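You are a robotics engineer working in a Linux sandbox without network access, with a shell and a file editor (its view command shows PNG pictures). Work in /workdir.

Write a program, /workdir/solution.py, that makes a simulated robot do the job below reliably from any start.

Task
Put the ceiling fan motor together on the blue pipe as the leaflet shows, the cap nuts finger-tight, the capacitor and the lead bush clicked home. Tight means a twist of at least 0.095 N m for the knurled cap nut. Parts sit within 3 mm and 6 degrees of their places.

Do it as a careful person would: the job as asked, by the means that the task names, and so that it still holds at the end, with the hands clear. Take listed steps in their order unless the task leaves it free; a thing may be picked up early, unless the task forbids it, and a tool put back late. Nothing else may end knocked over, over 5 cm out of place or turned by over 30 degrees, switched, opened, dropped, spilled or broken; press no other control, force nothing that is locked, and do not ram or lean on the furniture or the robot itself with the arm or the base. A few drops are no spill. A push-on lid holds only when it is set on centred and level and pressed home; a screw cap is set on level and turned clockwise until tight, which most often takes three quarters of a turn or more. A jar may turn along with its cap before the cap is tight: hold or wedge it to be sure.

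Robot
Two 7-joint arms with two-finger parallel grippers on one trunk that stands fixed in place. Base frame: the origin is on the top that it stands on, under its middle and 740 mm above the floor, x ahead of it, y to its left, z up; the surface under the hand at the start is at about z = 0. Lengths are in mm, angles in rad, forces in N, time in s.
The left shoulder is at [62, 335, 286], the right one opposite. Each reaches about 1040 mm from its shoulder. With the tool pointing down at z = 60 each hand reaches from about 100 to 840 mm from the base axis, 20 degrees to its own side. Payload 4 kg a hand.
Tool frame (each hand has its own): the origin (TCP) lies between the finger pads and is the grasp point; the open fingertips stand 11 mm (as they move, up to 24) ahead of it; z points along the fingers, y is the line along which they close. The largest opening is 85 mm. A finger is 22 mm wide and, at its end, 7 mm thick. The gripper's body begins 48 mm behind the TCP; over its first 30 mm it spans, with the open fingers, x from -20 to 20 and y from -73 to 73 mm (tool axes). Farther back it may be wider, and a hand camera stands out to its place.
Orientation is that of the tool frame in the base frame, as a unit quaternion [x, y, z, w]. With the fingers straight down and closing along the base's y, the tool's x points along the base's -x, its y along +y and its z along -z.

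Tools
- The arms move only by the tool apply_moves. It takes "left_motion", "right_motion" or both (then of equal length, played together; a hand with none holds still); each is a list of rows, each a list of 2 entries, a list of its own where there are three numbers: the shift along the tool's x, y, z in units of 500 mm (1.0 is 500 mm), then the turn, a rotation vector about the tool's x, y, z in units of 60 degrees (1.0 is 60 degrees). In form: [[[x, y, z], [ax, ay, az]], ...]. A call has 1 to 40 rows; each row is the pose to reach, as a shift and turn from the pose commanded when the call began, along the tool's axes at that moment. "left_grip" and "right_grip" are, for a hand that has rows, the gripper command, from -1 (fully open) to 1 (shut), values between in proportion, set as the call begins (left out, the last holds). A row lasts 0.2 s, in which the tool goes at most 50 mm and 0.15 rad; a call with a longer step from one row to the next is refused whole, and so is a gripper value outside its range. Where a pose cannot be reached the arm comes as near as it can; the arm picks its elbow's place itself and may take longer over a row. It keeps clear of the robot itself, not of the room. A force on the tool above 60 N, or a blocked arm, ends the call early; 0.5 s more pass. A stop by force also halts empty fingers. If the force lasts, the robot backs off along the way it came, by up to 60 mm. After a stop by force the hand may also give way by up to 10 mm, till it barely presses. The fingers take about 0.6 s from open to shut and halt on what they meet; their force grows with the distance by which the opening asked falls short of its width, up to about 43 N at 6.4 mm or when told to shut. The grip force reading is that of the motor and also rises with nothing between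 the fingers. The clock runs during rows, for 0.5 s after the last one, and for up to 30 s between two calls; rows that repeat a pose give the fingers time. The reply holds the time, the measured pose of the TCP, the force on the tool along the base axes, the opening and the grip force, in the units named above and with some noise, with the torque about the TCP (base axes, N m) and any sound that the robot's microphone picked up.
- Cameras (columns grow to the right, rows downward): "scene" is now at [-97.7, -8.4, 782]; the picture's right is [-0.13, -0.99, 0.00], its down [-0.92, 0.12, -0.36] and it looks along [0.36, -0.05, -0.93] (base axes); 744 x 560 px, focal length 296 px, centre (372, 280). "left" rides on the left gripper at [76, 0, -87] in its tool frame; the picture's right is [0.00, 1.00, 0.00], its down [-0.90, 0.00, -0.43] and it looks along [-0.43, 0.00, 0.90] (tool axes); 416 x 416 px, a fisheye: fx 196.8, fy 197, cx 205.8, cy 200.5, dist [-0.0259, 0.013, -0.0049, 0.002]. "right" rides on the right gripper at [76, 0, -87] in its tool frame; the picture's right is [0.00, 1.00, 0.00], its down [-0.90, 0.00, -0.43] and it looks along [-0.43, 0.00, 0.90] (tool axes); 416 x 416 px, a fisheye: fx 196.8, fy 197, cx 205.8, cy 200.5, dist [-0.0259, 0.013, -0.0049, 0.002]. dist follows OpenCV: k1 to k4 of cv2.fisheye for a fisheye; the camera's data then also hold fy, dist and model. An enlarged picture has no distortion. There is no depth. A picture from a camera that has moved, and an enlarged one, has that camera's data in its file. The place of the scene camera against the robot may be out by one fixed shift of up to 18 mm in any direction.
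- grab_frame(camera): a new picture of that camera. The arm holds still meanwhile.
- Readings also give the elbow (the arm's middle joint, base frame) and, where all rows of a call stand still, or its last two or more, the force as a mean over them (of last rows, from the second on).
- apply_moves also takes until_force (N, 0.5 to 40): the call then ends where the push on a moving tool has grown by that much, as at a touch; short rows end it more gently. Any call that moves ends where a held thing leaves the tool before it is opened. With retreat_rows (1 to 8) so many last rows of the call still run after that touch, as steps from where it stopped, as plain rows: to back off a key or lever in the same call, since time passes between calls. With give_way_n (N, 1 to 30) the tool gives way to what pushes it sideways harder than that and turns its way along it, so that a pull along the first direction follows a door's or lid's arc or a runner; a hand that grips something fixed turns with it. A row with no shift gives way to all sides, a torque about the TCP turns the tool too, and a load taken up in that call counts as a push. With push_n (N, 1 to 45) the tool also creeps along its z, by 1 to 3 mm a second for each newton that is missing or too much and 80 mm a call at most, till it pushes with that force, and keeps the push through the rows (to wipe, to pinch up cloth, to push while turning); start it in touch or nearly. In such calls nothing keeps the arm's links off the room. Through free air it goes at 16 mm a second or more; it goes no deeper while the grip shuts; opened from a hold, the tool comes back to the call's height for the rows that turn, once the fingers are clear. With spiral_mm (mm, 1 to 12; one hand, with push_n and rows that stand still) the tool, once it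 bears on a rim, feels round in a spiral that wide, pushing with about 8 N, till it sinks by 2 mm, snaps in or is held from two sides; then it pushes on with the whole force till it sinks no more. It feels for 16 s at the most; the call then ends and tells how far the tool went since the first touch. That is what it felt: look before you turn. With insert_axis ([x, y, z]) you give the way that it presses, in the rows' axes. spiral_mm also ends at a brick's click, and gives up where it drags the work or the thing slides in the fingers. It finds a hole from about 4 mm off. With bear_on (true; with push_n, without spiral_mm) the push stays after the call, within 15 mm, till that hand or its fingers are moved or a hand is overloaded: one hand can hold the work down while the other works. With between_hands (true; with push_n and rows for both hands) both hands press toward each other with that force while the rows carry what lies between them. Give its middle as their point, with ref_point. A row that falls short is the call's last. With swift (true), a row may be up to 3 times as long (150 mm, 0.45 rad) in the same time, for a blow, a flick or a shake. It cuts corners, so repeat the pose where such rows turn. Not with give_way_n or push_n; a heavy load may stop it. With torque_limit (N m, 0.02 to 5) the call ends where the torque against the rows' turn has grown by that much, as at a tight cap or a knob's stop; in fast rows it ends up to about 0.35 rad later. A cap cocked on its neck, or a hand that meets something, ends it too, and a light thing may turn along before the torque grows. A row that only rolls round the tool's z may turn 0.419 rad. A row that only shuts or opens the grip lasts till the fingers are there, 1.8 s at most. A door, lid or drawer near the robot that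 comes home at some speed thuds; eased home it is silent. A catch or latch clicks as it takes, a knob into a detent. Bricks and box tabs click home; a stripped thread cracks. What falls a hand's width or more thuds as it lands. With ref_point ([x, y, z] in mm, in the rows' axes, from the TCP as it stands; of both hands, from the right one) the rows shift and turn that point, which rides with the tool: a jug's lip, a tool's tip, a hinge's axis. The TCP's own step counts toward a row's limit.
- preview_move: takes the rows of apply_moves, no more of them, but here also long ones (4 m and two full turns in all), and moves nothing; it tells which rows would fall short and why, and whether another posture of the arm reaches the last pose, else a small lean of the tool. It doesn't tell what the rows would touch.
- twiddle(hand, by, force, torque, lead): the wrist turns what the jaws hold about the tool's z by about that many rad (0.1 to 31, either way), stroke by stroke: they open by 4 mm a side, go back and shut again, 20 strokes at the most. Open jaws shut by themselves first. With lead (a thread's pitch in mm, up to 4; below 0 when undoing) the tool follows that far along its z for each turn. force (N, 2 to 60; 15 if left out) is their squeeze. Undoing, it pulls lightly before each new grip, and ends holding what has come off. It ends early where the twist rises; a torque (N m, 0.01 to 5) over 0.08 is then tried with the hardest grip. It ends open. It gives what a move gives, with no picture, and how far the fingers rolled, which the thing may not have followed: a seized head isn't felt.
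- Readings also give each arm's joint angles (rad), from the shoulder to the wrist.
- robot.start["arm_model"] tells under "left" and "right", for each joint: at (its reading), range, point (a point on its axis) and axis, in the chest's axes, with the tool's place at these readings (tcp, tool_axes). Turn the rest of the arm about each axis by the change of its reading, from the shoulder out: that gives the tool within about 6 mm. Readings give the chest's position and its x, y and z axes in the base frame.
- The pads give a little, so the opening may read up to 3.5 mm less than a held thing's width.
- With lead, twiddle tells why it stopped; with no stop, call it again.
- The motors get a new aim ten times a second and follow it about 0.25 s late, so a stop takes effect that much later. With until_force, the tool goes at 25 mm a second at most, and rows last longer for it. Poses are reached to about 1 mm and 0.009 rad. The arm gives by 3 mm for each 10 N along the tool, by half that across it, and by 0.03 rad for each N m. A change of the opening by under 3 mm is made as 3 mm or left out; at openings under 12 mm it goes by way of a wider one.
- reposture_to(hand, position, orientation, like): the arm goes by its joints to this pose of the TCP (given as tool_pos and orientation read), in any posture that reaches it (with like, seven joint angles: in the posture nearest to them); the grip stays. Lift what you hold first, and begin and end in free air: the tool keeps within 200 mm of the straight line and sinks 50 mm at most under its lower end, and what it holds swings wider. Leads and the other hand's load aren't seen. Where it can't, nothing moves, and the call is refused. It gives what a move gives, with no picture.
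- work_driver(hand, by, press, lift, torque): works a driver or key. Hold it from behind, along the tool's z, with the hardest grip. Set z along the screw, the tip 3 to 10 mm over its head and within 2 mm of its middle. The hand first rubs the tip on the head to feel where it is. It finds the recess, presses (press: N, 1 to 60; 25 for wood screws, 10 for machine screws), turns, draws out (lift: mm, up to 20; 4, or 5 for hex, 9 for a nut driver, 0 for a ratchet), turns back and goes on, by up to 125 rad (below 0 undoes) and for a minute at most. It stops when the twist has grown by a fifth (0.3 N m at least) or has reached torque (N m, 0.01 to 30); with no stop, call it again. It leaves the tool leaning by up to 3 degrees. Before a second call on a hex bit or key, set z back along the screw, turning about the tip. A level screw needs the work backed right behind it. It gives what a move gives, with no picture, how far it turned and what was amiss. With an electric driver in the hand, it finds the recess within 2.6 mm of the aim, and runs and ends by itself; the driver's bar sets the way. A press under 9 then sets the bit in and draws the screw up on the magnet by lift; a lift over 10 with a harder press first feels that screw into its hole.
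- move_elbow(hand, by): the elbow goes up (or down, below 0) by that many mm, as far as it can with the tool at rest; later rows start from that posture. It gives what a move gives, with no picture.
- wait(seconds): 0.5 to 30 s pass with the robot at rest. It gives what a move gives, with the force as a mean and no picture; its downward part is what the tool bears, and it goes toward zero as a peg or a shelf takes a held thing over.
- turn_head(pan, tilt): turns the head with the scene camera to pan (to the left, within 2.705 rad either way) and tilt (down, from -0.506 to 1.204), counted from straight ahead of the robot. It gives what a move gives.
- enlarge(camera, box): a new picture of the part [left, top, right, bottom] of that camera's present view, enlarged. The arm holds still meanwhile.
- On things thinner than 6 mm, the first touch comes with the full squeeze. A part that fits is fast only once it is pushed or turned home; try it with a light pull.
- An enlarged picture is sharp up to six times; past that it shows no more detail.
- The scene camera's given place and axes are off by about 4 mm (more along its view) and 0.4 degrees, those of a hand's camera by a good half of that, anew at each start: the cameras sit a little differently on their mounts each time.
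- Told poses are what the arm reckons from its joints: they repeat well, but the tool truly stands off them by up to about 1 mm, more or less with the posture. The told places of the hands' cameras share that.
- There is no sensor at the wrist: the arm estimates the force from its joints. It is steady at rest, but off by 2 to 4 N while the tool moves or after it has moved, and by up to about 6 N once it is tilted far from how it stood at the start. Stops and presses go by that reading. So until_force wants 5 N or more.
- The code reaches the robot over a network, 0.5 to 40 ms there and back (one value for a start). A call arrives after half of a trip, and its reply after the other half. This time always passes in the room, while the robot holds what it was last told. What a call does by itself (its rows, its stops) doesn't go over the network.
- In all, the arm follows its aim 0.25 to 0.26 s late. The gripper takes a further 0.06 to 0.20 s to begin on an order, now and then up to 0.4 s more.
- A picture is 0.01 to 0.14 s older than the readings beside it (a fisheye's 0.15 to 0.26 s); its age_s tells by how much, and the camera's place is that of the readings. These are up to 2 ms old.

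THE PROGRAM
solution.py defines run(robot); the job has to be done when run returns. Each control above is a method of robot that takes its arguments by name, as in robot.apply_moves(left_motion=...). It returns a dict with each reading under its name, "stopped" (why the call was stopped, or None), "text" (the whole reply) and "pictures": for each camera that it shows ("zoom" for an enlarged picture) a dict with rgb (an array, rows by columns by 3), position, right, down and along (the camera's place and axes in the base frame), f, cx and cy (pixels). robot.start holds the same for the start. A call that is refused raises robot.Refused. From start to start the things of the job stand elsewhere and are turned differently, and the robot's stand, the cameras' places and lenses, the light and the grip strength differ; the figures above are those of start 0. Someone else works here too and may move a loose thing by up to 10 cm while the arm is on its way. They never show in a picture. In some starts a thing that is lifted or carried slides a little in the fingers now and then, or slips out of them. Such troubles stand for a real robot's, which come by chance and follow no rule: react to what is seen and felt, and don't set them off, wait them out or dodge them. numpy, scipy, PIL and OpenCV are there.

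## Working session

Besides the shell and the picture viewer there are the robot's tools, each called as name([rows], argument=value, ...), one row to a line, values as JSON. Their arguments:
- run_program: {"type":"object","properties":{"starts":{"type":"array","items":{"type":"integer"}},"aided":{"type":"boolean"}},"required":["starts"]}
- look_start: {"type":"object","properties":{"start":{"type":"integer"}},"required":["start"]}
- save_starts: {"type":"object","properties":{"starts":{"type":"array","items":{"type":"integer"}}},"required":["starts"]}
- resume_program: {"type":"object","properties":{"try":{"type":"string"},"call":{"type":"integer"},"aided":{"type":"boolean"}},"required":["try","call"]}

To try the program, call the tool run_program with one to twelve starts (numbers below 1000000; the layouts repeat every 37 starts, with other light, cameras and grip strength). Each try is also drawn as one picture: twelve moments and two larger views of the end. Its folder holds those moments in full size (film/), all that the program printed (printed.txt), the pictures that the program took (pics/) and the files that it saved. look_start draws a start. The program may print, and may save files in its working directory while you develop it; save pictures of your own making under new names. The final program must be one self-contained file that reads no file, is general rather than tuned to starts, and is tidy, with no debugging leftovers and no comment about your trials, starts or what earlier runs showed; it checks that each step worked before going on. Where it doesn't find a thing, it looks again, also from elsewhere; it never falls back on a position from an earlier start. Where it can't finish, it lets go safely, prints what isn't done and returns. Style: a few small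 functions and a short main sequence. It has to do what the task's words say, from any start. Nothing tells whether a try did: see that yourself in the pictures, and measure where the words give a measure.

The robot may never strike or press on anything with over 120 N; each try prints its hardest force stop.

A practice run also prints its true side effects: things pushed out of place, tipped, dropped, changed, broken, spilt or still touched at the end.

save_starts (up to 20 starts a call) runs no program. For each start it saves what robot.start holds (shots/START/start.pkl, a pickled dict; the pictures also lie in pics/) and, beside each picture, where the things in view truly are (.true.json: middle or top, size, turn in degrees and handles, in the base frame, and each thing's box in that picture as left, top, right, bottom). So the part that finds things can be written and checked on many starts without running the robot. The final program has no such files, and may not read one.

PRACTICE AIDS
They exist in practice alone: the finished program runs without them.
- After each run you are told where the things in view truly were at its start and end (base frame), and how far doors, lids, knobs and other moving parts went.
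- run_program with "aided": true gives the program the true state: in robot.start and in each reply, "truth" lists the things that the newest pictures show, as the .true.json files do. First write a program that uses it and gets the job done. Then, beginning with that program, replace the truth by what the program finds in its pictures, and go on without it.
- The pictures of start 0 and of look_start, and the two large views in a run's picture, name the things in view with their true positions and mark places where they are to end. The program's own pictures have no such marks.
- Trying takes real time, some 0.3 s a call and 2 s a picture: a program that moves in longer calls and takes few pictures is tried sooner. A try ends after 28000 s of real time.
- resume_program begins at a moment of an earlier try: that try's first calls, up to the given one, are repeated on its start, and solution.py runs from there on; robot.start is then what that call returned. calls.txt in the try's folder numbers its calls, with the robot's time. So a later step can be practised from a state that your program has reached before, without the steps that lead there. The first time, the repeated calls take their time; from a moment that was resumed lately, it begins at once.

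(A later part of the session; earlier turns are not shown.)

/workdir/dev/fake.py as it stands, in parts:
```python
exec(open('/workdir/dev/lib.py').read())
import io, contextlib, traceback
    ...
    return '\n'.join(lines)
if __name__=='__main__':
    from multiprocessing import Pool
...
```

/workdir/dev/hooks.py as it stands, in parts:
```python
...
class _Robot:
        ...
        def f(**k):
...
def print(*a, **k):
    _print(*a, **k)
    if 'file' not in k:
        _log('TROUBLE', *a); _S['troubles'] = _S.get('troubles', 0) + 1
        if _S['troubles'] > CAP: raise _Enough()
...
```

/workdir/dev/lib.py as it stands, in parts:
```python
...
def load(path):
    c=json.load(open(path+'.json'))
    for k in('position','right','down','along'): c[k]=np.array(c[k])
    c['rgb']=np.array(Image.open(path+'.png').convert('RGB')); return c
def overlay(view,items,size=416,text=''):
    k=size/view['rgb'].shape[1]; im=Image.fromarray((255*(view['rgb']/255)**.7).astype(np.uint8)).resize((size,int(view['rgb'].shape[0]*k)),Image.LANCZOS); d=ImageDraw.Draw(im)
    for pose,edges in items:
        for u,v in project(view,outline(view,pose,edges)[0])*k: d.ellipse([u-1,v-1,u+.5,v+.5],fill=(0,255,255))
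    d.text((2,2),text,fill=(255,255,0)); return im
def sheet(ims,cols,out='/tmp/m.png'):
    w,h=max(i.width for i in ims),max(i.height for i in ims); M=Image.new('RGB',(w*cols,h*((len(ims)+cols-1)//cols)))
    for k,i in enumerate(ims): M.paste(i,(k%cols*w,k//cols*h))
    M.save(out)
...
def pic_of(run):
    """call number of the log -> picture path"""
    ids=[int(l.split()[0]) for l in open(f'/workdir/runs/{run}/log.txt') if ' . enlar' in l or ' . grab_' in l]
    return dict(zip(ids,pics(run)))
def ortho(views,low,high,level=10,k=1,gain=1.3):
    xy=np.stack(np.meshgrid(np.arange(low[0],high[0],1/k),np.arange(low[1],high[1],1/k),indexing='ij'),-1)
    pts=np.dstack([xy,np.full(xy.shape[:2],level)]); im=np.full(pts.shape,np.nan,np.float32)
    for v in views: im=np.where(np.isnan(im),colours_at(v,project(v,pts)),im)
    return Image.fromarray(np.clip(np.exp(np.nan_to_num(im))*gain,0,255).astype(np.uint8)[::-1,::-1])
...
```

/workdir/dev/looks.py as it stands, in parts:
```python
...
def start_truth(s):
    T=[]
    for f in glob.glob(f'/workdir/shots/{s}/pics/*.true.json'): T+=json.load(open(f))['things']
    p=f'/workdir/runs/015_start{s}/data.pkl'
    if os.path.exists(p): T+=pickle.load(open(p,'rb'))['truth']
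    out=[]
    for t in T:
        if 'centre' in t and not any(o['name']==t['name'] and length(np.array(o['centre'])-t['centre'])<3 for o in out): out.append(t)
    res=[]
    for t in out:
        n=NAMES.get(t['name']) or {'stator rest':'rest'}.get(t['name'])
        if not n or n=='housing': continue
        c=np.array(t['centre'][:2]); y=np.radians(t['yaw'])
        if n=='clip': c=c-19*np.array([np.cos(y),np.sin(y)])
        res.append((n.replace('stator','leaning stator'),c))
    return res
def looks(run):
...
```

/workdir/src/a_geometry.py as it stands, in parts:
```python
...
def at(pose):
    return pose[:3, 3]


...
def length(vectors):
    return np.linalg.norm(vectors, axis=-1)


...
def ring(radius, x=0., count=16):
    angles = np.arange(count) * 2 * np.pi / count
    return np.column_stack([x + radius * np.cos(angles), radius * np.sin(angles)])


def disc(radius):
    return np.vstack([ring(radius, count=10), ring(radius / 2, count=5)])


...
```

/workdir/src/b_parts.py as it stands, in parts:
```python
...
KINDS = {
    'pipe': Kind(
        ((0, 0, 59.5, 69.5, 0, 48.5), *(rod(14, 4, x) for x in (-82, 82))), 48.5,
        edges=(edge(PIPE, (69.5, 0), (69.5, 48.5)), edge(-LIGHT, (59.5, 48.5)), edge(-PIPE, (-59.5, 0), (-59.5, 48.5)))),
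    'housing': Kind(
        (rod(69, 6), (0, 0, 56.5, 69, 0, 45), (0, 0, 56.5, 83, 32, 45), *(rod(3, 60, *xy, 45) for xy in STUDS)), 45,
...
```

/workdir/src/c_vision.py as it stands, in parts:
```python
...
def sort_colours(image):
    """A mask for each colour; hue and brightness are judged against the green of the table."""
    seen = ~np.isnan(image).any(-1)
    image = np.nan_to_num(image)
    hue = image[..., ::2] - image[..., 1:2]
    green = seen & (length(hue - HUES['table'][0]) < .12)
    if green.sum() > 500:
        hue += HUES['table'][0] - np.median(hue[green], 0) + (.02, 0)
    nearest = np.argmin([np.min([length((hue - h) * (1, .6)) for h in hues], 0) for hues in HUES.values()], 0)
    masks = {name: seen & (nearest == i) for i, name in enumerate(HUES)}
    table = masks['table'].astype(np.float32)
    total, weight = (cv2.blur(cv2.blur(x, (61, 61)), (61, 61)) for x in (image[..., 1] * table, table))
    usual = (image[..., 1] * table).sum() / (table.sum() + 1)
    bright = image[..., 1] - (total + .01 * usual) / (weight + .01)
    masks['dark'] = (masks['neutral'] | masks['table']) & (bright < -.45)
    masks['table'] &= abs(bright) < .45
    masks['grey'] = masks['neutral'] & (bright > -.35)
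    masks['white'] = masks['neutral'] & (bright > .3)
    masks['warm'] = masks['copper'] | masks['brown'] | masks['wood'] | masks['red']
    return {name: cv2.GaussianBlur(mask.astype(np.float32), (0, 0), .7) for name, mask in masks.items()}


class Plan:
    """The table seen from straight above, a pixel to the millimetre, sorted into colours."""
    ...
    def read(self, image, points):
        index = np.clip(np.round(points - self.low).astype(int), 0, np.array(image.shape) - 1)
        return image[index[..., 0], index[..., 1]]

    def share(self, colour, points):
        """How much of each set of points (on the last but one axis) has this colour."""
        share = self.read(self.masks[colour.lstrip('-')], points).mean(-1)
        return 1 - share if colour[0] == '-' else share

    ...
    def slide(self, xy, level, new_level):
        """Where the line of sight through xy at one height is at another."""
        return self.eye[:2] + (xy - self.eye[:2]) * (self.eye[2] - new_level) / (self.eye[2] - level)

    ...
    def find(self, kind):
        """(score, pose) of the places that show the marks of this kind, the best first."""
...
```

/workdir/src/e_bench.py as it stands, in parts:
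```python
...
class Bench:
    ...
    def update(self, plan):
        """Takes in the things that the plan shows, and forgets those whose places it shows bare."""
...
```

```bash
cd /workdir; cp -r src /tmp/src_018; python3 - <<'EOF'
import re
p='/workdir/src/c_vision.py'; s=open(p).read()
old=s[s.index("    masks['white'] = "):s.index("    return {name: cv2.GaussianBlur(mask")]
new='''    masks['white'] = masks['neutral'] & ((bright > .3) | (image[..., 1] > np.log(245)))
    masks['warm'] = masks['copper'] | masks['brown'] | masks['wood'] | masks['red']
    red, green, blue = np.moveaxis(cv2.GaussianBlur(image, (0, 0), .6) - cv2.GaussianBlur(image, (0, 0), 3), -1, 0)
    masks.update(seen=seen, lighter=green > .03, bluer=blue - red > .06, yellower=green - blue > .06)
'''
s=s.replace(old,new); open(p,'w').write(s)
EOF
cat > /tmp/ev5.py <<'EOF'
exec(open('/workdir/dev/lib.py').read()); exec(open('/workdir/dev/looks.py').read())
from multiprocessing import Pool
D=[l for l in pickle.load(open('/tmp/looks.pkl','rb')) if l['f']>200]
exec(open('/tmp/variants.py').read())
def run_(p,present,tol):
    return [(tag,s,at(pose)[:2],any(m==n and length(c-at(pose)[:2])<tol for m,c in present),p.share('seen',p.slide(at(pose)[:2],k.level,10)+ring(k.radius+3))) for tag,(n,k) in V.items() for s,pose in p.find(k)]
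def one(l):
    return run_(Plan([load(l['path'])],l['aim']-190,l['aim']+190),l['present'],10)
def head(s):
    d=pickle.load(open(f'/workdir/runs/015_start{s}/data.pkl','rb')); return run_(Plan(d['tiles']+[d['cam']],(-200,-750),(1000,800)),start_truth(s),28)
S=[0,1,3,4,5,6,7,9,12,13,16,17]
if __name__=='__main__':
    with Pool(2) as P: R,H=P.map(one,D),P.map(head,S)
    pickle.dump((D,R,H),open('/tmp/ev5.pkl','wb'))
    for tag in V:
      for w,X in('hand',R),('head',H):
        A=[o for r in X for o in r if o[0]==tag and o[4]>.9]
        t=np.sort([o[1] for o in A if o[3]]); f=np.sort([o[1] for o in A if not o[3]])[::-1]
        print(w,tag,'true',len(t),t[:6],np.median(t).round(2) if len(t) else '','| false',len(f),f[:10])
EOF
cat > /tmp/variants.py <<'EOF'
def var(n,*marks,**k): return n,replace(KINDS[n],marks=marks,least=.3,**k)
V={'black':var('black bearing',('lighter',ring(14.4)),('lighter',ring(7.5)),('-lighter',ring(11)),('-lighter',ring(4)),('-lighter',ring(18)),('-bluer',ring(12))),
'blue':var('blue bearing',('bluer',ring(12.5)),('lighter',ring(16)),('lighter',ring(9)),('-bluer',ring(7)),('-lighter',ring(20))),
'blue2':var('blue bearing',('bluer',ring(12.5)),('-bluer',ring(17)),('-bluer',ring(8))),
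'spacer':var('spacer',('yellower',ring(9.6)),('-yellower',ring(15)),('-yellower',disc(4))),
'spacer2':var('spacer',('yellower',ring(9.6)),('-yellower',ring(18)),('-yellower',disc(2)),('-warm',ring(18))),
'spacer0':var('spacer',*KINDS['spacer'].marks),
}
EOF
time OMP_NUM_THREADS=1 python3 /tmp/ev5.py
```

```text
hand black true 13 [0.76 0.78 0.79 0.79 0.79 0.82] 0.82 | false 2 [0.82 0.82]
head black true 11 [0.32 0.75 0.78 0.8  0.8  0.81] 0.81 | false 0 []
hand blue true 37 [0.59 0.66 0.68 0.69 0.72 0.74] 0.8 | false 1 [0.75]
head blue true 12 [0.48 0.74 0.74 0.74 0.78 0.78] 0.78 | false 0 []
hand blue2 true 37 [0.62 0.92 0.93 0.93 0.93 0.94] 0.99 | false 646 [0.99 0.92 0.92 0.91 0.9  0.88 0.81 0.81 0.8  0.79]
head blue2 true 12 [0.86 0.97 0.98 0.98 0.98 0.99] 0.99 | false 285 [0.69 0.54 0.53 0.51 0.51 0.5  0.49 0.49 0.49 0.49]
hand spacer true 11 [0.42 0.49 0.63 0.66 0.76 0.95] 0.95 | false 413 [0.97 0.94 0.72 0.7  0.67 0.67 0.65 0.61 0.61 0.6 ]
head spacer true 10 [0.85 0.9  0.91 0.92 0.92 0.93] 0.93 | false 177 [0.66 0.61 0.61 0.59 0.58 0.57 0.57 0.57 0.56 0.55]
hand spacer2 true 11 [0.38 0.53 0.65 0.67 0.85 0.95] 0.95 | false 163 [0.97 0.94 0.71 0.59 0.54 0.47 0.46 0.45 0.45 0.44]
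head spacer2 true 10 [0.85 0.9  0.92 0.92 0.92 0.93] 0.93 | false 82 [0.5  0.5  0.48 0.46 0.44 0.44 0.44 0.43 0.43 0.43]
hand spacer0 true 11 [0.43 0.45 0.62 0.63 0.65 0.66] 0.66 | false 29 [0.87 0.83 0.66 0.49 0.46 0.44 0.44 0.43 0.35 0.34]
head spacer0 true 10 [0.72 0.76 0.77 0.79 0.85 0.85] 0.85 | false 5 [0.36 0.32 0.31 0.3  0.3 ]
real	0m29.939s
user	0m52.840s
sys	0m5.760s
```

```bash
cd /workdir; for s in 1 12; do awk '/handle capacitor/{f=1} f' runs/018_start$s/log.txt | grep -v -E ' update |fit measure|\. (previ|enlar|wait)' | cut -c1-210 | grep -v -E '\. apply' | head -48; echo; done; python3 - <<'EOF'
exec(open('/workdir/dev/lib.py').read())
ims=[]
for run in '018_start1','018_start12','016_start0','016_start9','016_start16':
    P=pic_of(run)
    for f in pickle.load(open(f'/workdir/runs/{run}/fits.pkl','rb')):
        if f['step']=='capacitor' and f['who']=='pick':
            v,p,e=f['after'][0]; ims.append(overlay(dict(v,rgb=load(P[v['id']])['rgb']),[(p,e)],230,'%s %d q%.2f'%(run[9:],v['id'],f['q'])))
sheet(ims[:24],6)
EOF
```

```text
 560   1018 handle capacitor
 561   1026     . repos l  [329.7 329.9 340.2] F [ 2.9 -1.2 -1.3] gap 32.8 gf 0.0  
 562   1030     . repos l  [550.3 329.5 620.5] F [ 2.4 -1.2  0.7] gap 32.8 gf 0.0  
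 563   1033     . repos r  [ 329.6 -329.6  340.1] F [ 0.6  0.7 -2. ] gap 25.6 gf 0.0  
 564   1039     . repos r  [ 515.7 -126.5  211.4] F [ 0.9 -1.3 -1.2] gap 25.6 gf 0.0  
 566   1040 sight right capacitor [537.2 -70.1 13.5 | tilt 90.0 yaw -106.8] tool [528.0 -100.6 30.0 | tilt 25.3 yaw -106.8]
 571   1045   fit pick q 0.23 x 0.22 1.52 0.10 0.000 0.000 0.000 [538.6 -70.7 13.3 | tilt 90.0 yaw -106.8] TRUTH ng capacitor [526.0, -98.0, 14.0] foot 0.0 tilt 90 yaw -22.0
 572   1046 TROUBLE capacitor: it is not there as expected
 573   1056     . repos r  [ 523.5 -117.   220.3] F [-0.5  0.  -1.5] gap 39.3 gf 0.0  
 575   1057 sight right lying capacitor [529.1 -98.8 0.0 | tilt 0.0 yaw 73.5] tool [527.8 -103.2 30.1 | tilt 20.1 yaw 73.5]
 584   1070 set_down right
 585   1073     . repos r  [257.9 -48.9 220.6] F [ 1.1  0.7 -0.7] gap 27.3 gf 33.8  
 591   1086     . repos r  [224.8 -28.8 212. ] F [ 0.   1.5 -2.3] gap 45.6 gf 0.1  
 593   1087 sight right capacitor [277.1 -59.7 13.5 | tilt 90.0 yaw 145.8] tool [250.8 -41.8 30.0 | tilt 25.3 yaw 145.8]
 598   1091   fit pick q 0.30 x 3.08 1.83 0.87 0.000 0.000 0.000 [275.3 -60.7 10.4 | tilt 90.0 yaw 145.8] TRUTH ng capacitor [253.0, -43.0, 14.0] foot -2.0 tilt 90 yaw 60.0
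 603   1099 set_down right
 603   1099    REFUSED reposture_to it found no way there; nothing moved [237.6 178.5 222.3] [ 1.8  0.8 -0.   1.6  1.1  1.4 -2.4]
 603   1099 TROUBLE capacitor: reposture_to was refused: it found no way there; nothing moved
 604   1101 set_down right
 605   1108     . repos r  [ 486.4 -185.3  222.2] F [ 0.9 -2.7 -1.7] gap 26.5 gf 33.4  
 611   1120     . repos r  [ 478.6 -171.5  239.7] F [-0.2  1.3 -2. ] gap 45.1 gf 0.0  
 613   1121 sight right capacitor [478.8 -171.3 0.0 | tilt 0.0 yaw 120.1] tool [478.8 -171.3 49.7 | tilt 0.0 yaw 120.1]
 618   1125   fit pick q 0.02 x 0.69 -1.55 -0.05 0.000 0.000 0.000 [479.8 -170.0 -0.0 | tilt 0.0 yaw 120.1] TRUTH ng capacitor [479.0, -173.0, 24.0] foot 0.0 tilt 180 yaw -50.0
 619   1127 TROUBLE capacitor: it is not there as expected
 620   1130     . repos r  [ 479.9 -169.9  240.1] F [-0.6  0.2 -0.2] gap 38.9 gf 0.1  
 622   1131 sight right capacitor [479.8 -170.0 -0.0 | tilt 0.0 yaw 120.1] tool [479.8 -170.0 49.7 | tilt 0.0 yaw 75.1]
 627   1136   fit pick q 0.02 x 0.55 0.12 -0.03 0.000 0.000 0.000 [479.4 -169.5 -0.1 | tilt 0.0 yaw 120.1] TRUTH ng capacitor [479.0, -173.0, 24.0] foot 0.0 tilt 180 yaw -50.0
 628   1138 TROUBLE capacitor: it is not there as expected
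 629   1141     . repos r  [ 479.6 -169.2  240.2] F [-0.7 -0.5 -1.6] gap 39.3 gf 0.1  
 631   1142 sight right capacitor [479.4 -169.5 -0.1 | tilt 0.0 yaw 120.1] tool [479.4 -169.5 49.6 | tilt 0.0 yaw 30.1]
 636   1148   fit pick q 0.02 x 0.73 -0.66 -0.06 0.000 0.000 0.000 [479.6 -168.6 -0.1 | tilt 0.0 yaw 120.1] TRUTH ng capacitor [479.0, -173.0, 24.0] foot 0.0 tilt 180 yaw -50.0
 637   1149 TROUBLE capacitor: it is not there as expected
 637   1149 CAP
 637   1149 END

 545    964 handle capacitor
 546    970     . repos r  [ 641.1 -223.   211.8] F [-0.1  0.9  1.6] gap 32.8 gf 0.1  
 548    972 sight right capacitor [640.5 -160.0 13.5 | tilt 90.0 yaw -85.5] tool [643.0 -191.6 30.0 | tilt 25.3 yaw -85.5]
 553    977   fit pick q 0.60 x 4.16 -0.80 1.30 0.000 0.000 0.000 [639.8 -161.3 9.3 | tilt 90.0 yaw -85.5] TRUTH ng capacitor [644.0, -190.0, 14.0] foot 0.0 tilt 90 yaw 1.0
 558    985 set_down right
 559    997     . repos r  [496.5 -42.4 310.9] F [-1.8 -1.   0.9] gap 26.7 gf 43.0  
 559    997    REFUSED reposture_to it found no way there; nothing moved [496.4 -42.1 221.5] [ 0.   0.6 -0.   2.1  1.5 -1.  -0.5]
 559    997 TROUBLE capacitor: reposture_to was refused: it found no way there; nothing moved
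 560    998 set_down right
 561   1000     . repos r  [496.2 -43.  401.4] F [-3.2 -0.1  0.2] gap 26.7 gf 43.2  
 561   1000    REFUSED reposture_to it found no way there; nothing moved [286.1 265.8 221.5] [ 1.6  0.7 -0.   1.8 -1.5 -0.9  0.7]
 561   1000 TROUBLE capacitor: reposture_to was refused: it found no way there; nothing moved
 562   1002 set_down right
 562   1002    REFUSED reposture_to it found no way there; nothing moved [283.9 199.2 221.5] [ 1.7  0.8 -0.   1.5  1.2  1.3 -2.3]
 562   1002 TROUBLE capacitor: reposture_to was refused: it found no way there; nothing moved
 563   1003 set_down right
 563   1003    REFUSED reposture_to it found no way there; nothing moved [263.8  11.1 221.5] [ 1.6  0.8 -0.   1.5  0.7  1.7 -2.6]
 563   1003 TROUBLE capacitor: reposture_to was refused: it found no way there; nothing moved
 564   1005 set_down right
 565   1008     . repos r  [484.  -40.  221.6] F [-2.7 -0.5  2.8] gap 26.7 gf 42.8  
 571   1020     . repos r  [475.7 -26.6 240.1] F [ 0.3 -1.3 -1. ] gap 45.2 gf 0.1  
 573   1021 sight right capacitor [476.7 -29.0 0.0 | tilt 0.0 yaw 0.0] tool [476.7 -29.0 49.7 | tilt 0.0 yaw 120.0]
 578   1026   fit pick q 1.00 x -0.00 -0.39 -0.04 0.000 0.000 0.000 [476.7 -29.4 -0.0 | tilt 0.0 yaw 0.0] TRUTH ng capacitor [478.0, -30.0, 24.0] foot 0.0 tilt 0 yaw -60.0
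 583   1034 put right capacitor [  1.   -0.    0.  385.4]
 584   1036     . repos r  [399.7  40.3 239.4] F [ 0.6 -2.2  0.1] gap 26.7 gf 42.9  
 587   1037   fit aimed_seat q 0.52 x -0.06 -1.36 0.03 0.000 0.000 0.011 [383.9 95.9 111.0 | tilt 0.0 yaw -89.1] TRUTH pacitor clip [386.0, 77.0, 119.0] foot 110.0 tilt 3 yaw -90.0
 593   1050 confirm right capacitor
 594   1050   fit is_seated q 1.00 x 0.60 -0.67 0.71 0.000 0.000 0.000 [385.0 63.7 114.7 | tilt 0.0 yaw 0.2] TRUTH ng capacitor [386.0, 63.0, 139.0] foot 114.0 tilt 1 yaw -58.0
 594   1050 handle bush
 595   1052     . repos r  [218.9 -27.  217.5] F [-0.6 -1.1  0.2] gap 39.2 gf 0.1  
 597   1054 sight right bush [219.8 -26.5 0.0 | tilt 0.0 yaw 0.0] tool [219.8 -26.5 27.1 | tilt 0.0 yaw 105.0]
 602   1059   fit pick q 0.97 x -0.05 -0.46 -0.006 0.000 0.000 0.000 [219.8 -27.0 -0.0 | tilt 0.0 yaw 0.0] TRUTH ck lead bush [221.0, -27.0, 7.0] foot 0.0 tilt 0 yaw 89.0
 607   1067 put right bush [  1.    0.3   0.  385.2]
 608   1069     . repos r  [385.8  70.7 216.5] F [-1.1 -1.2 -0.4] gap 18.8 gf 42.8  
 611   1070   fit aimed_seat q 1.00 x -0.72 -0.76 -0.00 0.000 0.000 -0.000 [384.5 96.6 44.7 | tilt 0.0 yaw -89.8] TRUTH d fan stator [386.0, 96.0, 104.0] foot 45.0 tilt 0 yaw 71.0
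 618   1083 confirm right bush
 619   1083   fit is_seated q 0.85 x -0.12 -0.30 -1.04 0.000 0.000 0.000 [384.3 96.3 152.0 | tilt 0.0 yaw -14.8] TRUTH ck lead bush [386.0, 96.0, 160.0] foot 153.0 tilt 0 yaw 68.0
 620   1086     . repos r  [ 329.4 -330.3  339.8] F [ 0.7  0.1 -0.4] gap 32.3 gf 0.0  
 621   1090     . repos r  [ 549.8 -329.9  619.9] F [-2.6 -1.8  2. ] gap 32.3 gf 0.0  
 621   1090 END
```

View /tmp/m.png

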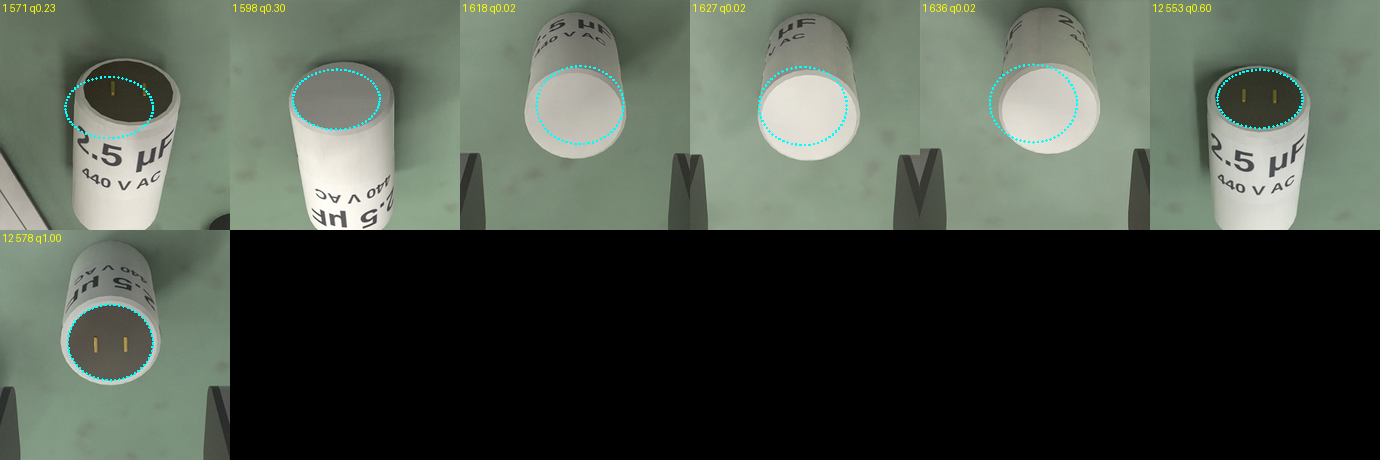

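```bash
cd /workdir; grep -n -i -E 'left the tool|HEARD|TROUBLE' runs/018_start4/log.txt | cut -c1-250; awk '$1>=128 && $1<=150' runs/018_start4/log.txt | cut -c1-230 | grep -v ' update '; grep -h -i -E 'left the tool' runs/01[67]*/log.txt | cut -c1-250
```

```text
189: 142    280     . apply r  [ 551.1 -274.7   85.3] F [-1.6 -1.   0. ] gap 0.0 gf 25.0 stopped in row 5 (right hand): the held thing left the tool; the commanded pose is now the measured one 
191: 143    281 TROUBLE blue bearing: it slipped out
258: 195    371     . apply l  [444.1 268.9  95.2] F [0.  2.1 0.2] gap 5.6 gf 4.0 stopped in row 4 (left hand): the held thing left the tool; the commanded pose is now the measured one 
260: 196    373 TROUBLE cover: it slipped out
316: 232    471 TROUBLE no cover was found where it can be taken
371: 266    568 TROUBLE no cover was found where it can be taken
401: 288    612 TROUBLE stator: it is not there as expected
414: 297    624 TROUBLE stator: it is not there as expected
427: 306    636 TROUBLE stator: it is not there as expected
440: 315    647 TROUBLE stator: it is not there as expected
453: 324    658 TROUBLE stator: it is not there as expected
454: 324    658 TROUBLE no stator was found where it can be taken
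498: 348    731 TROUBLE no cover was found where it can be taken
 128    256     . enlar {'camera': 'left'} 
 128    256   fit is_seated q 0.53 x 0.20 -0.68 -0.34 0.000 0.000 -0.000 [385.0 44.6 81.7 | tilt 0.0 yaw 15.1] TRUTH brass spacer [385.0, 45.0, 86.0] foot 81.0 tilt 0 yaw -25.0
 128    256 handle blue bearing
 129    258     . repos l  [329.6 330.  340. ] F [2.7 0.  1.6] gap 33.6 gf 0.2  
 130    262     . repos l  [549.6 329.5 619.7] F [ 0.1  2.8 -0.6] gap 33.6 gf 0.1  
 131    266     . repos r  [ 329.7 -329.6  340.6] F [-1.4 -0.4  2. ] gap 85.1 gf 0.1  
 132    268     . repos r  [ 551.7 -274.4  214.9] F [-2.2 -0.4  0.1] gap 85.1 gf 0.1  
 133    268     . enlar {'camera': 'right'} 
 133    268 sight right blue bearing [552.6 -274.7 0.0 | tilt 0.0 yaw 0.0] tool [552.6 -274.7 25.0 | tilt 0.0 yaw 0.0]
 134    270     . apply r  [ 552.5 -275.2  215. ] F [-2.1 -0.6  0. ] gap 85.1 gf 0.1  
 135    270     . previ  
 136    271     . apply r {'right_grip': -0.11} [ 552.5 -275.1  214.9] F [-1.6 -0.5  0. ] gap 47.2 gf 0.1  
 137    272     . apply r  [ 552.  -273.7   85. ] F [-0.5 -0.2 -0.8] gap 47.2 gf 0.0  
 138    272     . enlar {'camera': 'right'} 
 138    272   fit pick q 1.00 x -1.75 -0.04 0.003 0.000 0.000 -0.000 [550.8 -274.7 0.0 | tilt 0.0 yaw -0.0] TRUTH aled bearing [552.0, -274.0, 6.0] foot 0.0 tilt 0 yaw 98.0
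 139    273     . apply r  [ 551.2 -274.9   75.5] F [-1.2  0.2 -0.7] gap 47.2 gf 0.0  
 140    276     . apply r {'until_force': 8} [ 550.7 -275.1   24.6] F [-1.7 -1.2  0.6] gap 47.2 gf 0.0  
 141    278     . apply r {'right_grip': 1.0} [ 550.7 -275.1   25.1] F [-1.4 -0.4  0.2] gap 34.4 gf 33.0  
 142    280     . apply r  [ 551.1 -274.7   85.3] F [-1.6 -1.   0. ] gap 0.0 gf 25.0 stopped in row 5 (right hand): the held thing left the tool; the commanded pose is now the measured one 
 143    281     . apply r  [ 550.9 -274.8  215.9] F [-3.1 -0.9  0. ] gap 0.0 gf 25.0  
 143    281 TROUBLE blue bearing: it slipped out
 144    283     . wait  
 144    283 survey
 145    285     . repos r  [ 329.9 -330.2  340.6] F [-2.   0.2  1.2] gap 0.0 gf 25.3  
 146    289     . repos r  [ 549.6 -330.   620.5] F [-3.2  0.5  1.6] gap 0.0 gf 25.4  
 147    290     . turn_  
 148    290     . grab_ {'camera': 'scene'} 
 149    290     . enlar {'camera': 'scene'} 
 150    290     . enlar {'camera': 'scene'} 
 102    214     . apply l  [204.6  77.4 171. ] F [ 1.2  1.9 -0.2] gap 0.0 stopped in row 5 (left hand): the held thing left the tool; the commanded pose is now the measured one 
 130    266     . apply r  [198.2  84.9 301.1] F [-2.8 -1.4  0.9] gap 0.0 stopped in row 5 (right hand): the held thing left the tool; the commanded pose is now the measured one HEARD thud
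```

View /workdir/runs/018_start4/film.png

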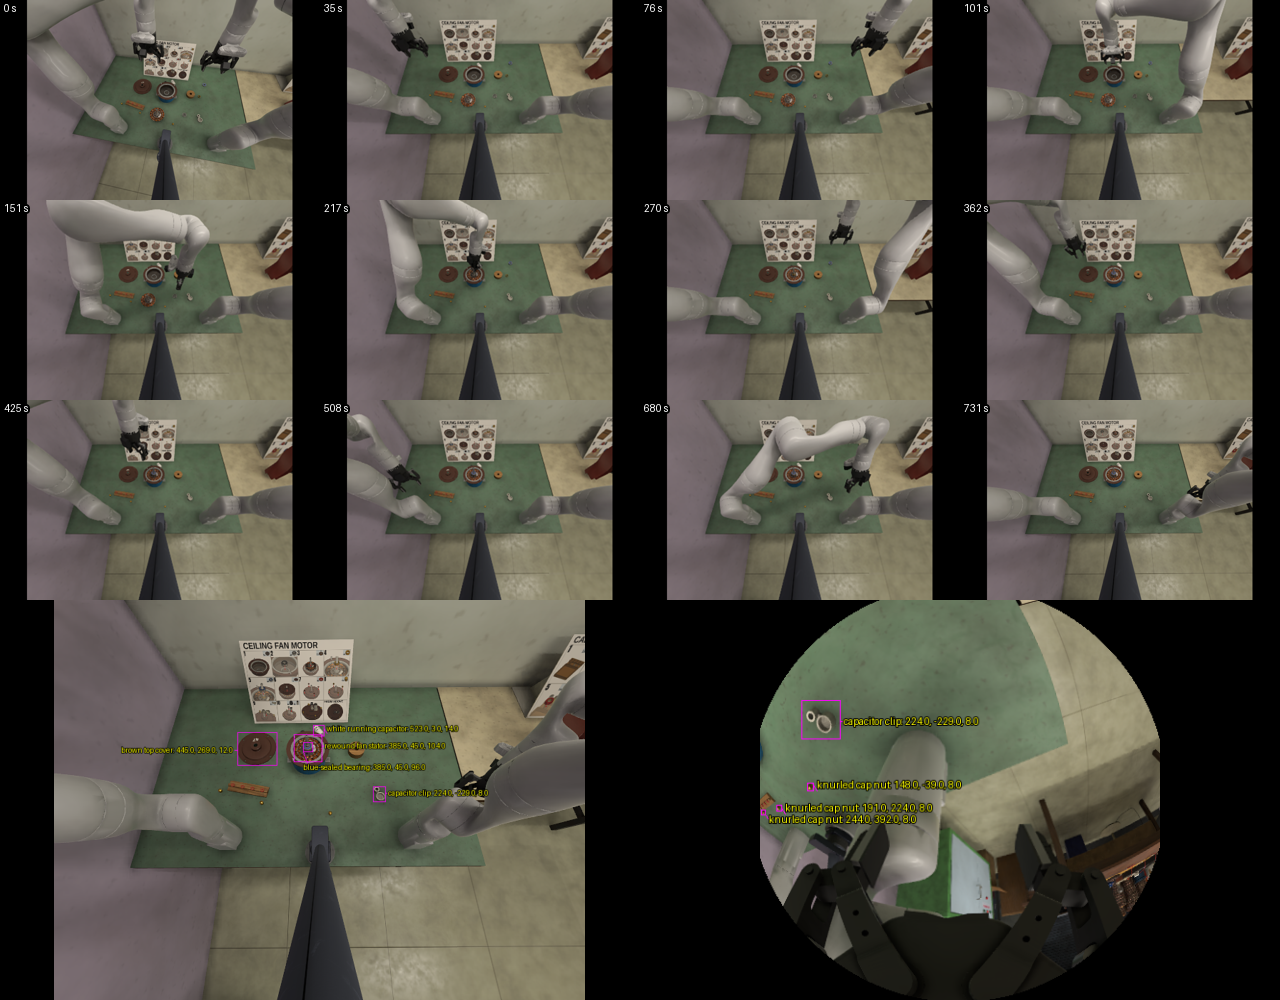

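```bash
cd /workdir; awk '$1>=186 && $1<=215' runs/018_start4/log.txt | grep -v -E 'enlar|previ' | cut -c1-250; grep ' update ' runs/018_start4/log.txt | awk '$1<190' | cut -c1-150 | head; awk '$1>=92 && $1<=132' runs/016_start4/log.txt | grep -v -E 'enlar|previ| update' | cut -c1-200
```

```text
 186    360     . repos l  [329.6 329.7 340.5] F [3.7 0.7 1.7] gap 33.6 gf 0.1  
 187    362     . repos l  [444.1 269.  225.1] F [0.4 1.7 1.3] gap 33.6 gf 0.0  
 189    363     . apply l {'left_grip': -0.34} [444.  269.  224.7] F [0.1 1.4 1.6] gap 56.8 gf 0.0  
 190    364     . apply l  [444.5 268.8  94.6] F [-0.5  1.6  3.2] gap 56.8 gf 0.0  
 191    364   fit pick q 0.54 x -0.01 -0.02 0.031 0.000 0.000 -0.001 [444.2 269.2 0.0 | tilt 0.0 yaw 10.6] TRUTH wn top cover [444.0, 270.0, 12.0] foot 0.0 tilt 0 yaw 101.0
 192    365     . apply l  [444.3 269.5  84.8] F [0.4 0.7 2.7] gap 56.8 gf 0.1  
 193    368     . apply l {'until_force': 8} [444.3 268.9  34.9] F [-0.1  1.8  4.3] gap 56.8 gf 0.1  
 194    370     . apply l {'left_grip': 1.0} [444.3 269.   35.1] F [-0.2  0.3  3.1] gap 43.5 gf 33.0  
 195    371     . apply l  [444.1 268.9  95.2] F [0.  2.1 0.2] gap 5.6 gf 4.0 stopped in row 4 (left hand): the held thing left the tool; the commanded pose is now the measured one 
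 196    373     . apply l  [444.2 269.4 225.2] F [1.1 1.5 1.4] gap 0.0 gf 25.3  
 196    373 TROUBLE cover: it slipped out
 197    374     . wait  
 197    374 survey
 198    377     . repos l  [330.  329.9 340.7] F [1.5 0.8 1.7] gap 0.0 gf 25.2  
 199    381     . repos l  [550.  329.6 620.3] F [ 0.2  3.7 -0.7] gap 0.0 gf 25.4  
 200    382     . turn_  
 201    382     . grab_ {'camera': 'scene'} 
 207    382 update cover 443,269 97; rail 251,282 99; rest 422,-155 98; clip 243,-225 84; lying capacitor 528,5 61; nut 190,222 92; nut 241,390 91; nut 150,-41 82; washer 261,339 99; washer 246,261 99; washer 239,222 99; washer 254,301 99; rail 496,2
 208    401     . repos l  [329.9 329.4 340.2] F [1.2 1.9 1.5] gap 0.0 gf 24.9  
 209    404     . repos l  [443.6 268.4 224.9] F [-0.1  2.2  2.5] gap 0.0 gf 24.9  
 210    405     . apply l {'left_grip': -1.0} [443.4 268.3 224.6] F [-0.2  2.2  2.5] gap 85.1 gf 0.1  
 211    405 update leaning stator 443,274 48; rail 258,286 51; nut 483,116 97; nut 250,389 54; washer 266,340 85; washer 260,301 51; rest 422,-155 98; clip 243,-225 84; lying capacitor 528,5 61; nut 190,222 92; nut 150,-41 82; washer 246,261 99; wash
 211    405 look_into [457.8  16.7   5. ]
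 212    408     . repos l  [455.6  16.9 214.9] F [0.8 1.  3.4] gap 85.1 gf 0.1  
 213    408 update lying capacitor 522,2 99; bush 519,72 99; nut 481,114 98; leaning stator 443,274 48; rail 258,286 51; nut 250,389 54; washer 266,340 85; washer 260,301 51; rest 422,-155 98; clip 243,-225 84; nut 190,222 92; nut 150,-41 82; washer 
 213    408 look_into [137.8 366.7   5. ]
 214    413     . repos l  [205.2 404.9 215.5] F [2.8 0.9 3.4] gap 85.1 gf 0.0  
 215    413 update rail 251,280 100; nut 191,224 99; nut 244,392 98; washer 255,303 99; washer 263,342 99; washer 248,264 99; washer 240,225 99; lying capacitor 522,2 99; bush 519,72 99; nut 481,114 98; leaning stator 443,274 48; rest 422,-155 98; cl
 215    413 look_into [ 127.8 -363.3    5. ]
  51    114 update cover 442,269 96; leaning stator 192,86 80; rail 251,282 99; rest 422,-155 99; clip 243,-225 84; lying capacitor 528,6 61; blue bea
  54    136 update lying capacitor 522,4 99; bush 520,74 99; nut 482,116 98; cover 442,269 96; leaning stator 192,86 80; rail 251,282 99; rest 422,-15
  56    140 update clip 238,-222 90; capacitor 234,-127 76; spacer 415,-230 76; nut 145,-39 95; lying capacitor 522,4 99; bush 520,74 99; nut 482,116 
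  80    186 update leaning stator 195,87 90; rail 246,261 53; nut 190,223 99; nut 148,-40 97; washer 239,222 99; washer 247,261 96; clip 238,-222 90; 
 107    224 update rest 425,-158 100; blue bearing 551,-274 94; spacer 422,-231 71; rail 246,261 53; nut 190,223 99; nut 148,-40 97; washer 239,222 99
 133    268 update rest 434,-163 63; blue bearing 553,-275 95; rail 246,261 53; nut 190,223 99; nut 148,-40 97; washer 239,222 99; washer 247,261 96; 
 154    290 update cover 442,269 96; rail 251,282 99; rest 422,-155 98; clip 243,-225 85; lying capacitor 528,6 61; blue bearing 550,-260 97; nut 241,
 158    312 update rest 429,-156 85; blue bearing 548,-260 96; cover 442,269 96; rail 251,282 99; clip 243,-225 85; lying capacitor 528,6 61; nut 241,
 182    346 update rail 496,293 52; nut 482,116 99; washer 266,339 84; washer 258,301 58; rest 429,-156 85; cover 442,269 96; rail 251,282 99; clip 24
  92    202     . repos l  [177.6  94.8 215.3] F [2.6 0.1 2.3] gap 85.1  
  93    202   fit study q 0.89 x -1.10 2.69 1.77 0.027 0.014 0.000 [193.6 87.6 -0.3 | tilt 0.2 yaw -0.0] TRUTH d fan stator [194.0, 88.0, 59.0] foot 0.0 tilt 0 yaw -112.0
  93    202 sight left stator [193.6 87.6 -0.3 | tilt 0.2 yaw -0.0] tool [196.3 85.0 111.4 | tilt 9.6 yaw -45.0]
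  94    205     . repos l  [203.3  78.  302. ] F [-1.   1.2  0.8] gap 85.1  
  96    206     . apply l {'left_grip': 0.44} [203.3  77.9 301.9] F [-1.1  1.1  0.9] gap 23.7  
  97    208     . apply l  [203.4  78.8 170.7] F [0.7 0.6 1.1] gap 23.7  
  98    208   fit pick q 0.90 x 0.69 -0.56 -0.36 -0.004 -0.004 0.000 [194.2 87.0 -0.7 | tilt 0.5 yaw 0.0] TRUTH d fan stator [194.0, 88.0, 59.0] foot 0.0 tilt 0 yaw -112.0
  99    209     . apply l  [199.8  82.1 140.2] F [0.8 2.  3.5] gap 23.7  
 100    211     . apply l {'until_force': 8} [197.   84.4 110.9] F [0.7 1.4 2.1] gap 23.7  
 101    212     . apply l {'left_grip': 1.0} [197.1  84.4 111.2] F [1.  1.7 2.6] gap 12.0  
 102    214     . apply l  [204.6  77.4 171. ] F [ 1.2  1.9 -0.2] gap 0.0 stopped in row 5 (left hand): the held thing left the tool; the commanded pose is now the measured one 
 103    215     . apply l  [204.4  77.5 302.1] F [0.7 2.3 1.6] gap 0.0  
 103    215 TROUBLE stator: it slipped out
 104    217     . wait  
 104    217 survey
 105    220     . repos l  [330.2 330.3 340.3] F [0.4 0.3 1.7] gap 0.0  
 106    224     . repos l  [549.6 330.3 620.3] F [1.5 2.6 0.4] gap 0.0  
 107    225     . turn_  
 108    225     . grab_ {'camera': 'scene'} 
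 115    245     . repos r  [ 329.4 -330.3  339.7] F [-2.3  0.1 -0.6] gap 85.1  
 116    249     . repos r  [195.2  83.2 300.2] F [-0.8  0.4  0.2] gap 85.1  
 119    254     . repos r  [178.9  85.8 214.6] F [-2.1 -0.6  0.9] gap 85.1  
 120    254   fit study q 0.88 x 0.19 -0.08 0.90 -0.004 -0.001 0.000 [197.7 84.1 1.4 | tilt 0.3 yaw 0.0] TRUTH d fan stator [197.0, 85.0, 59.0] foot 0.0 tilt 0 yaw -112.0
 120    254 sight right stator [197.7 84.1 1.4 | tilt 0.3 yaw 0.0] tool [197.6 84.5 111.6 | tilt 0.3 yaw 15.0]
 121    257     . repos r  [197.7  84.3 300.5] F [-1.9  0.4 -0.5] gap 85.1  
 123    258     . apply r {'right_grip': 0.44} [197.7  84.4 300.3] F [-1.9  0.3 -0.4] gap 23.7  
 124    259     . apply r  [197.4  85.3 171.2] F [-2.1  1.4  1.1] gap 23.7  
 125    259   fit pick q 0.88 x 0.10 0.72 -0.36 0.002 0.001 0.000 [197.8 84.8 1.0 | tilt 0.1 yaw -0.0] TRUTH d fan stator [197.0, 85.0, 59.0] foot 0.0 tilt 0 yaw -112.0
 126    260     . apply r  [197.6  85.1 141.7] F [-1.8 -0.9 -1. ] gap 23.7  
 127    262     . apply r {'until_force': 8} [197.9  85.1 110.8] F [-1.8 -0.8  0.4] gap 23.7  
 128    264     . apply r {'right_grip': 1.0} [197.9  85.  110.9] F [-1.5 -0.9  0.7] gap 12.0  
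 129    265     . apply r  [197.8  84.4 170.9] F [-1.7  0.6 -8.3] gap 11.5  
 130    266     . apply r  [198.2  84.9 301.1] F [-2.8 -1.4  0.9] gap 0.0 stopped in row 5 (right hand): the held thing left the tool; the commanded pose is now the measured one HEARD thud
 130    266 TROUBLE stator: it slipped out
 131    268     . wait  
 131    268 survey
 132    272     . repos r  [ 329.6 -330.6  339.7] F [-1.1 -0.5 -0.5] gap 0.0  
```

```bash
cd /workdir; cat > /tmp/ev6.py <<'EOF'
exec(open('/workdir/dev/lib.py').read())
D=pickle.load(open('/tmp/looks.pkl','rb')); R=pickle.load(open('/tmp/ev1.pkl','rb'))
ims=[]
for name in 'cover','leaning stator':
  K=KINDS[name]; A=[]
  for l,r in zip(D,R):
    for m,c in l['present']:
        if m==name and length(c-l['aim'])<110 and l['f']>200:
            s=[x[1] for x in r if x[0]==name and length(x[2]-c)<25]; s=s[0] if s else 0
            im=ortho([load(l['path'])],c-100,c+100,K.level,.9,1.0); ImageDraw.Draw(im).text((1,1),'%s %d %.2f'%(l['run'][9:],l['id'],s),fill=(255,255,0)); A.append((s,im))
  A.sort(key=lambda x:x[0]); print(name,np.round([a[0] for a in A],2)); ims+=[a[1] for a in A[:14]]+[Image.new('RGB',(9,9))]*(14-len(A[:14]))
sheet(ims,7)
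EOF
python3 /tmp/ev6.py
```

```text
cover [0.   0.   0.   0.   0.   0.59 0.7  0.71 0.72 0.74]
leaning stator [0.62 0.7  0.73 0.75 0.77 0.85 0.91 0.92 0.94 0.95 0.96]
```

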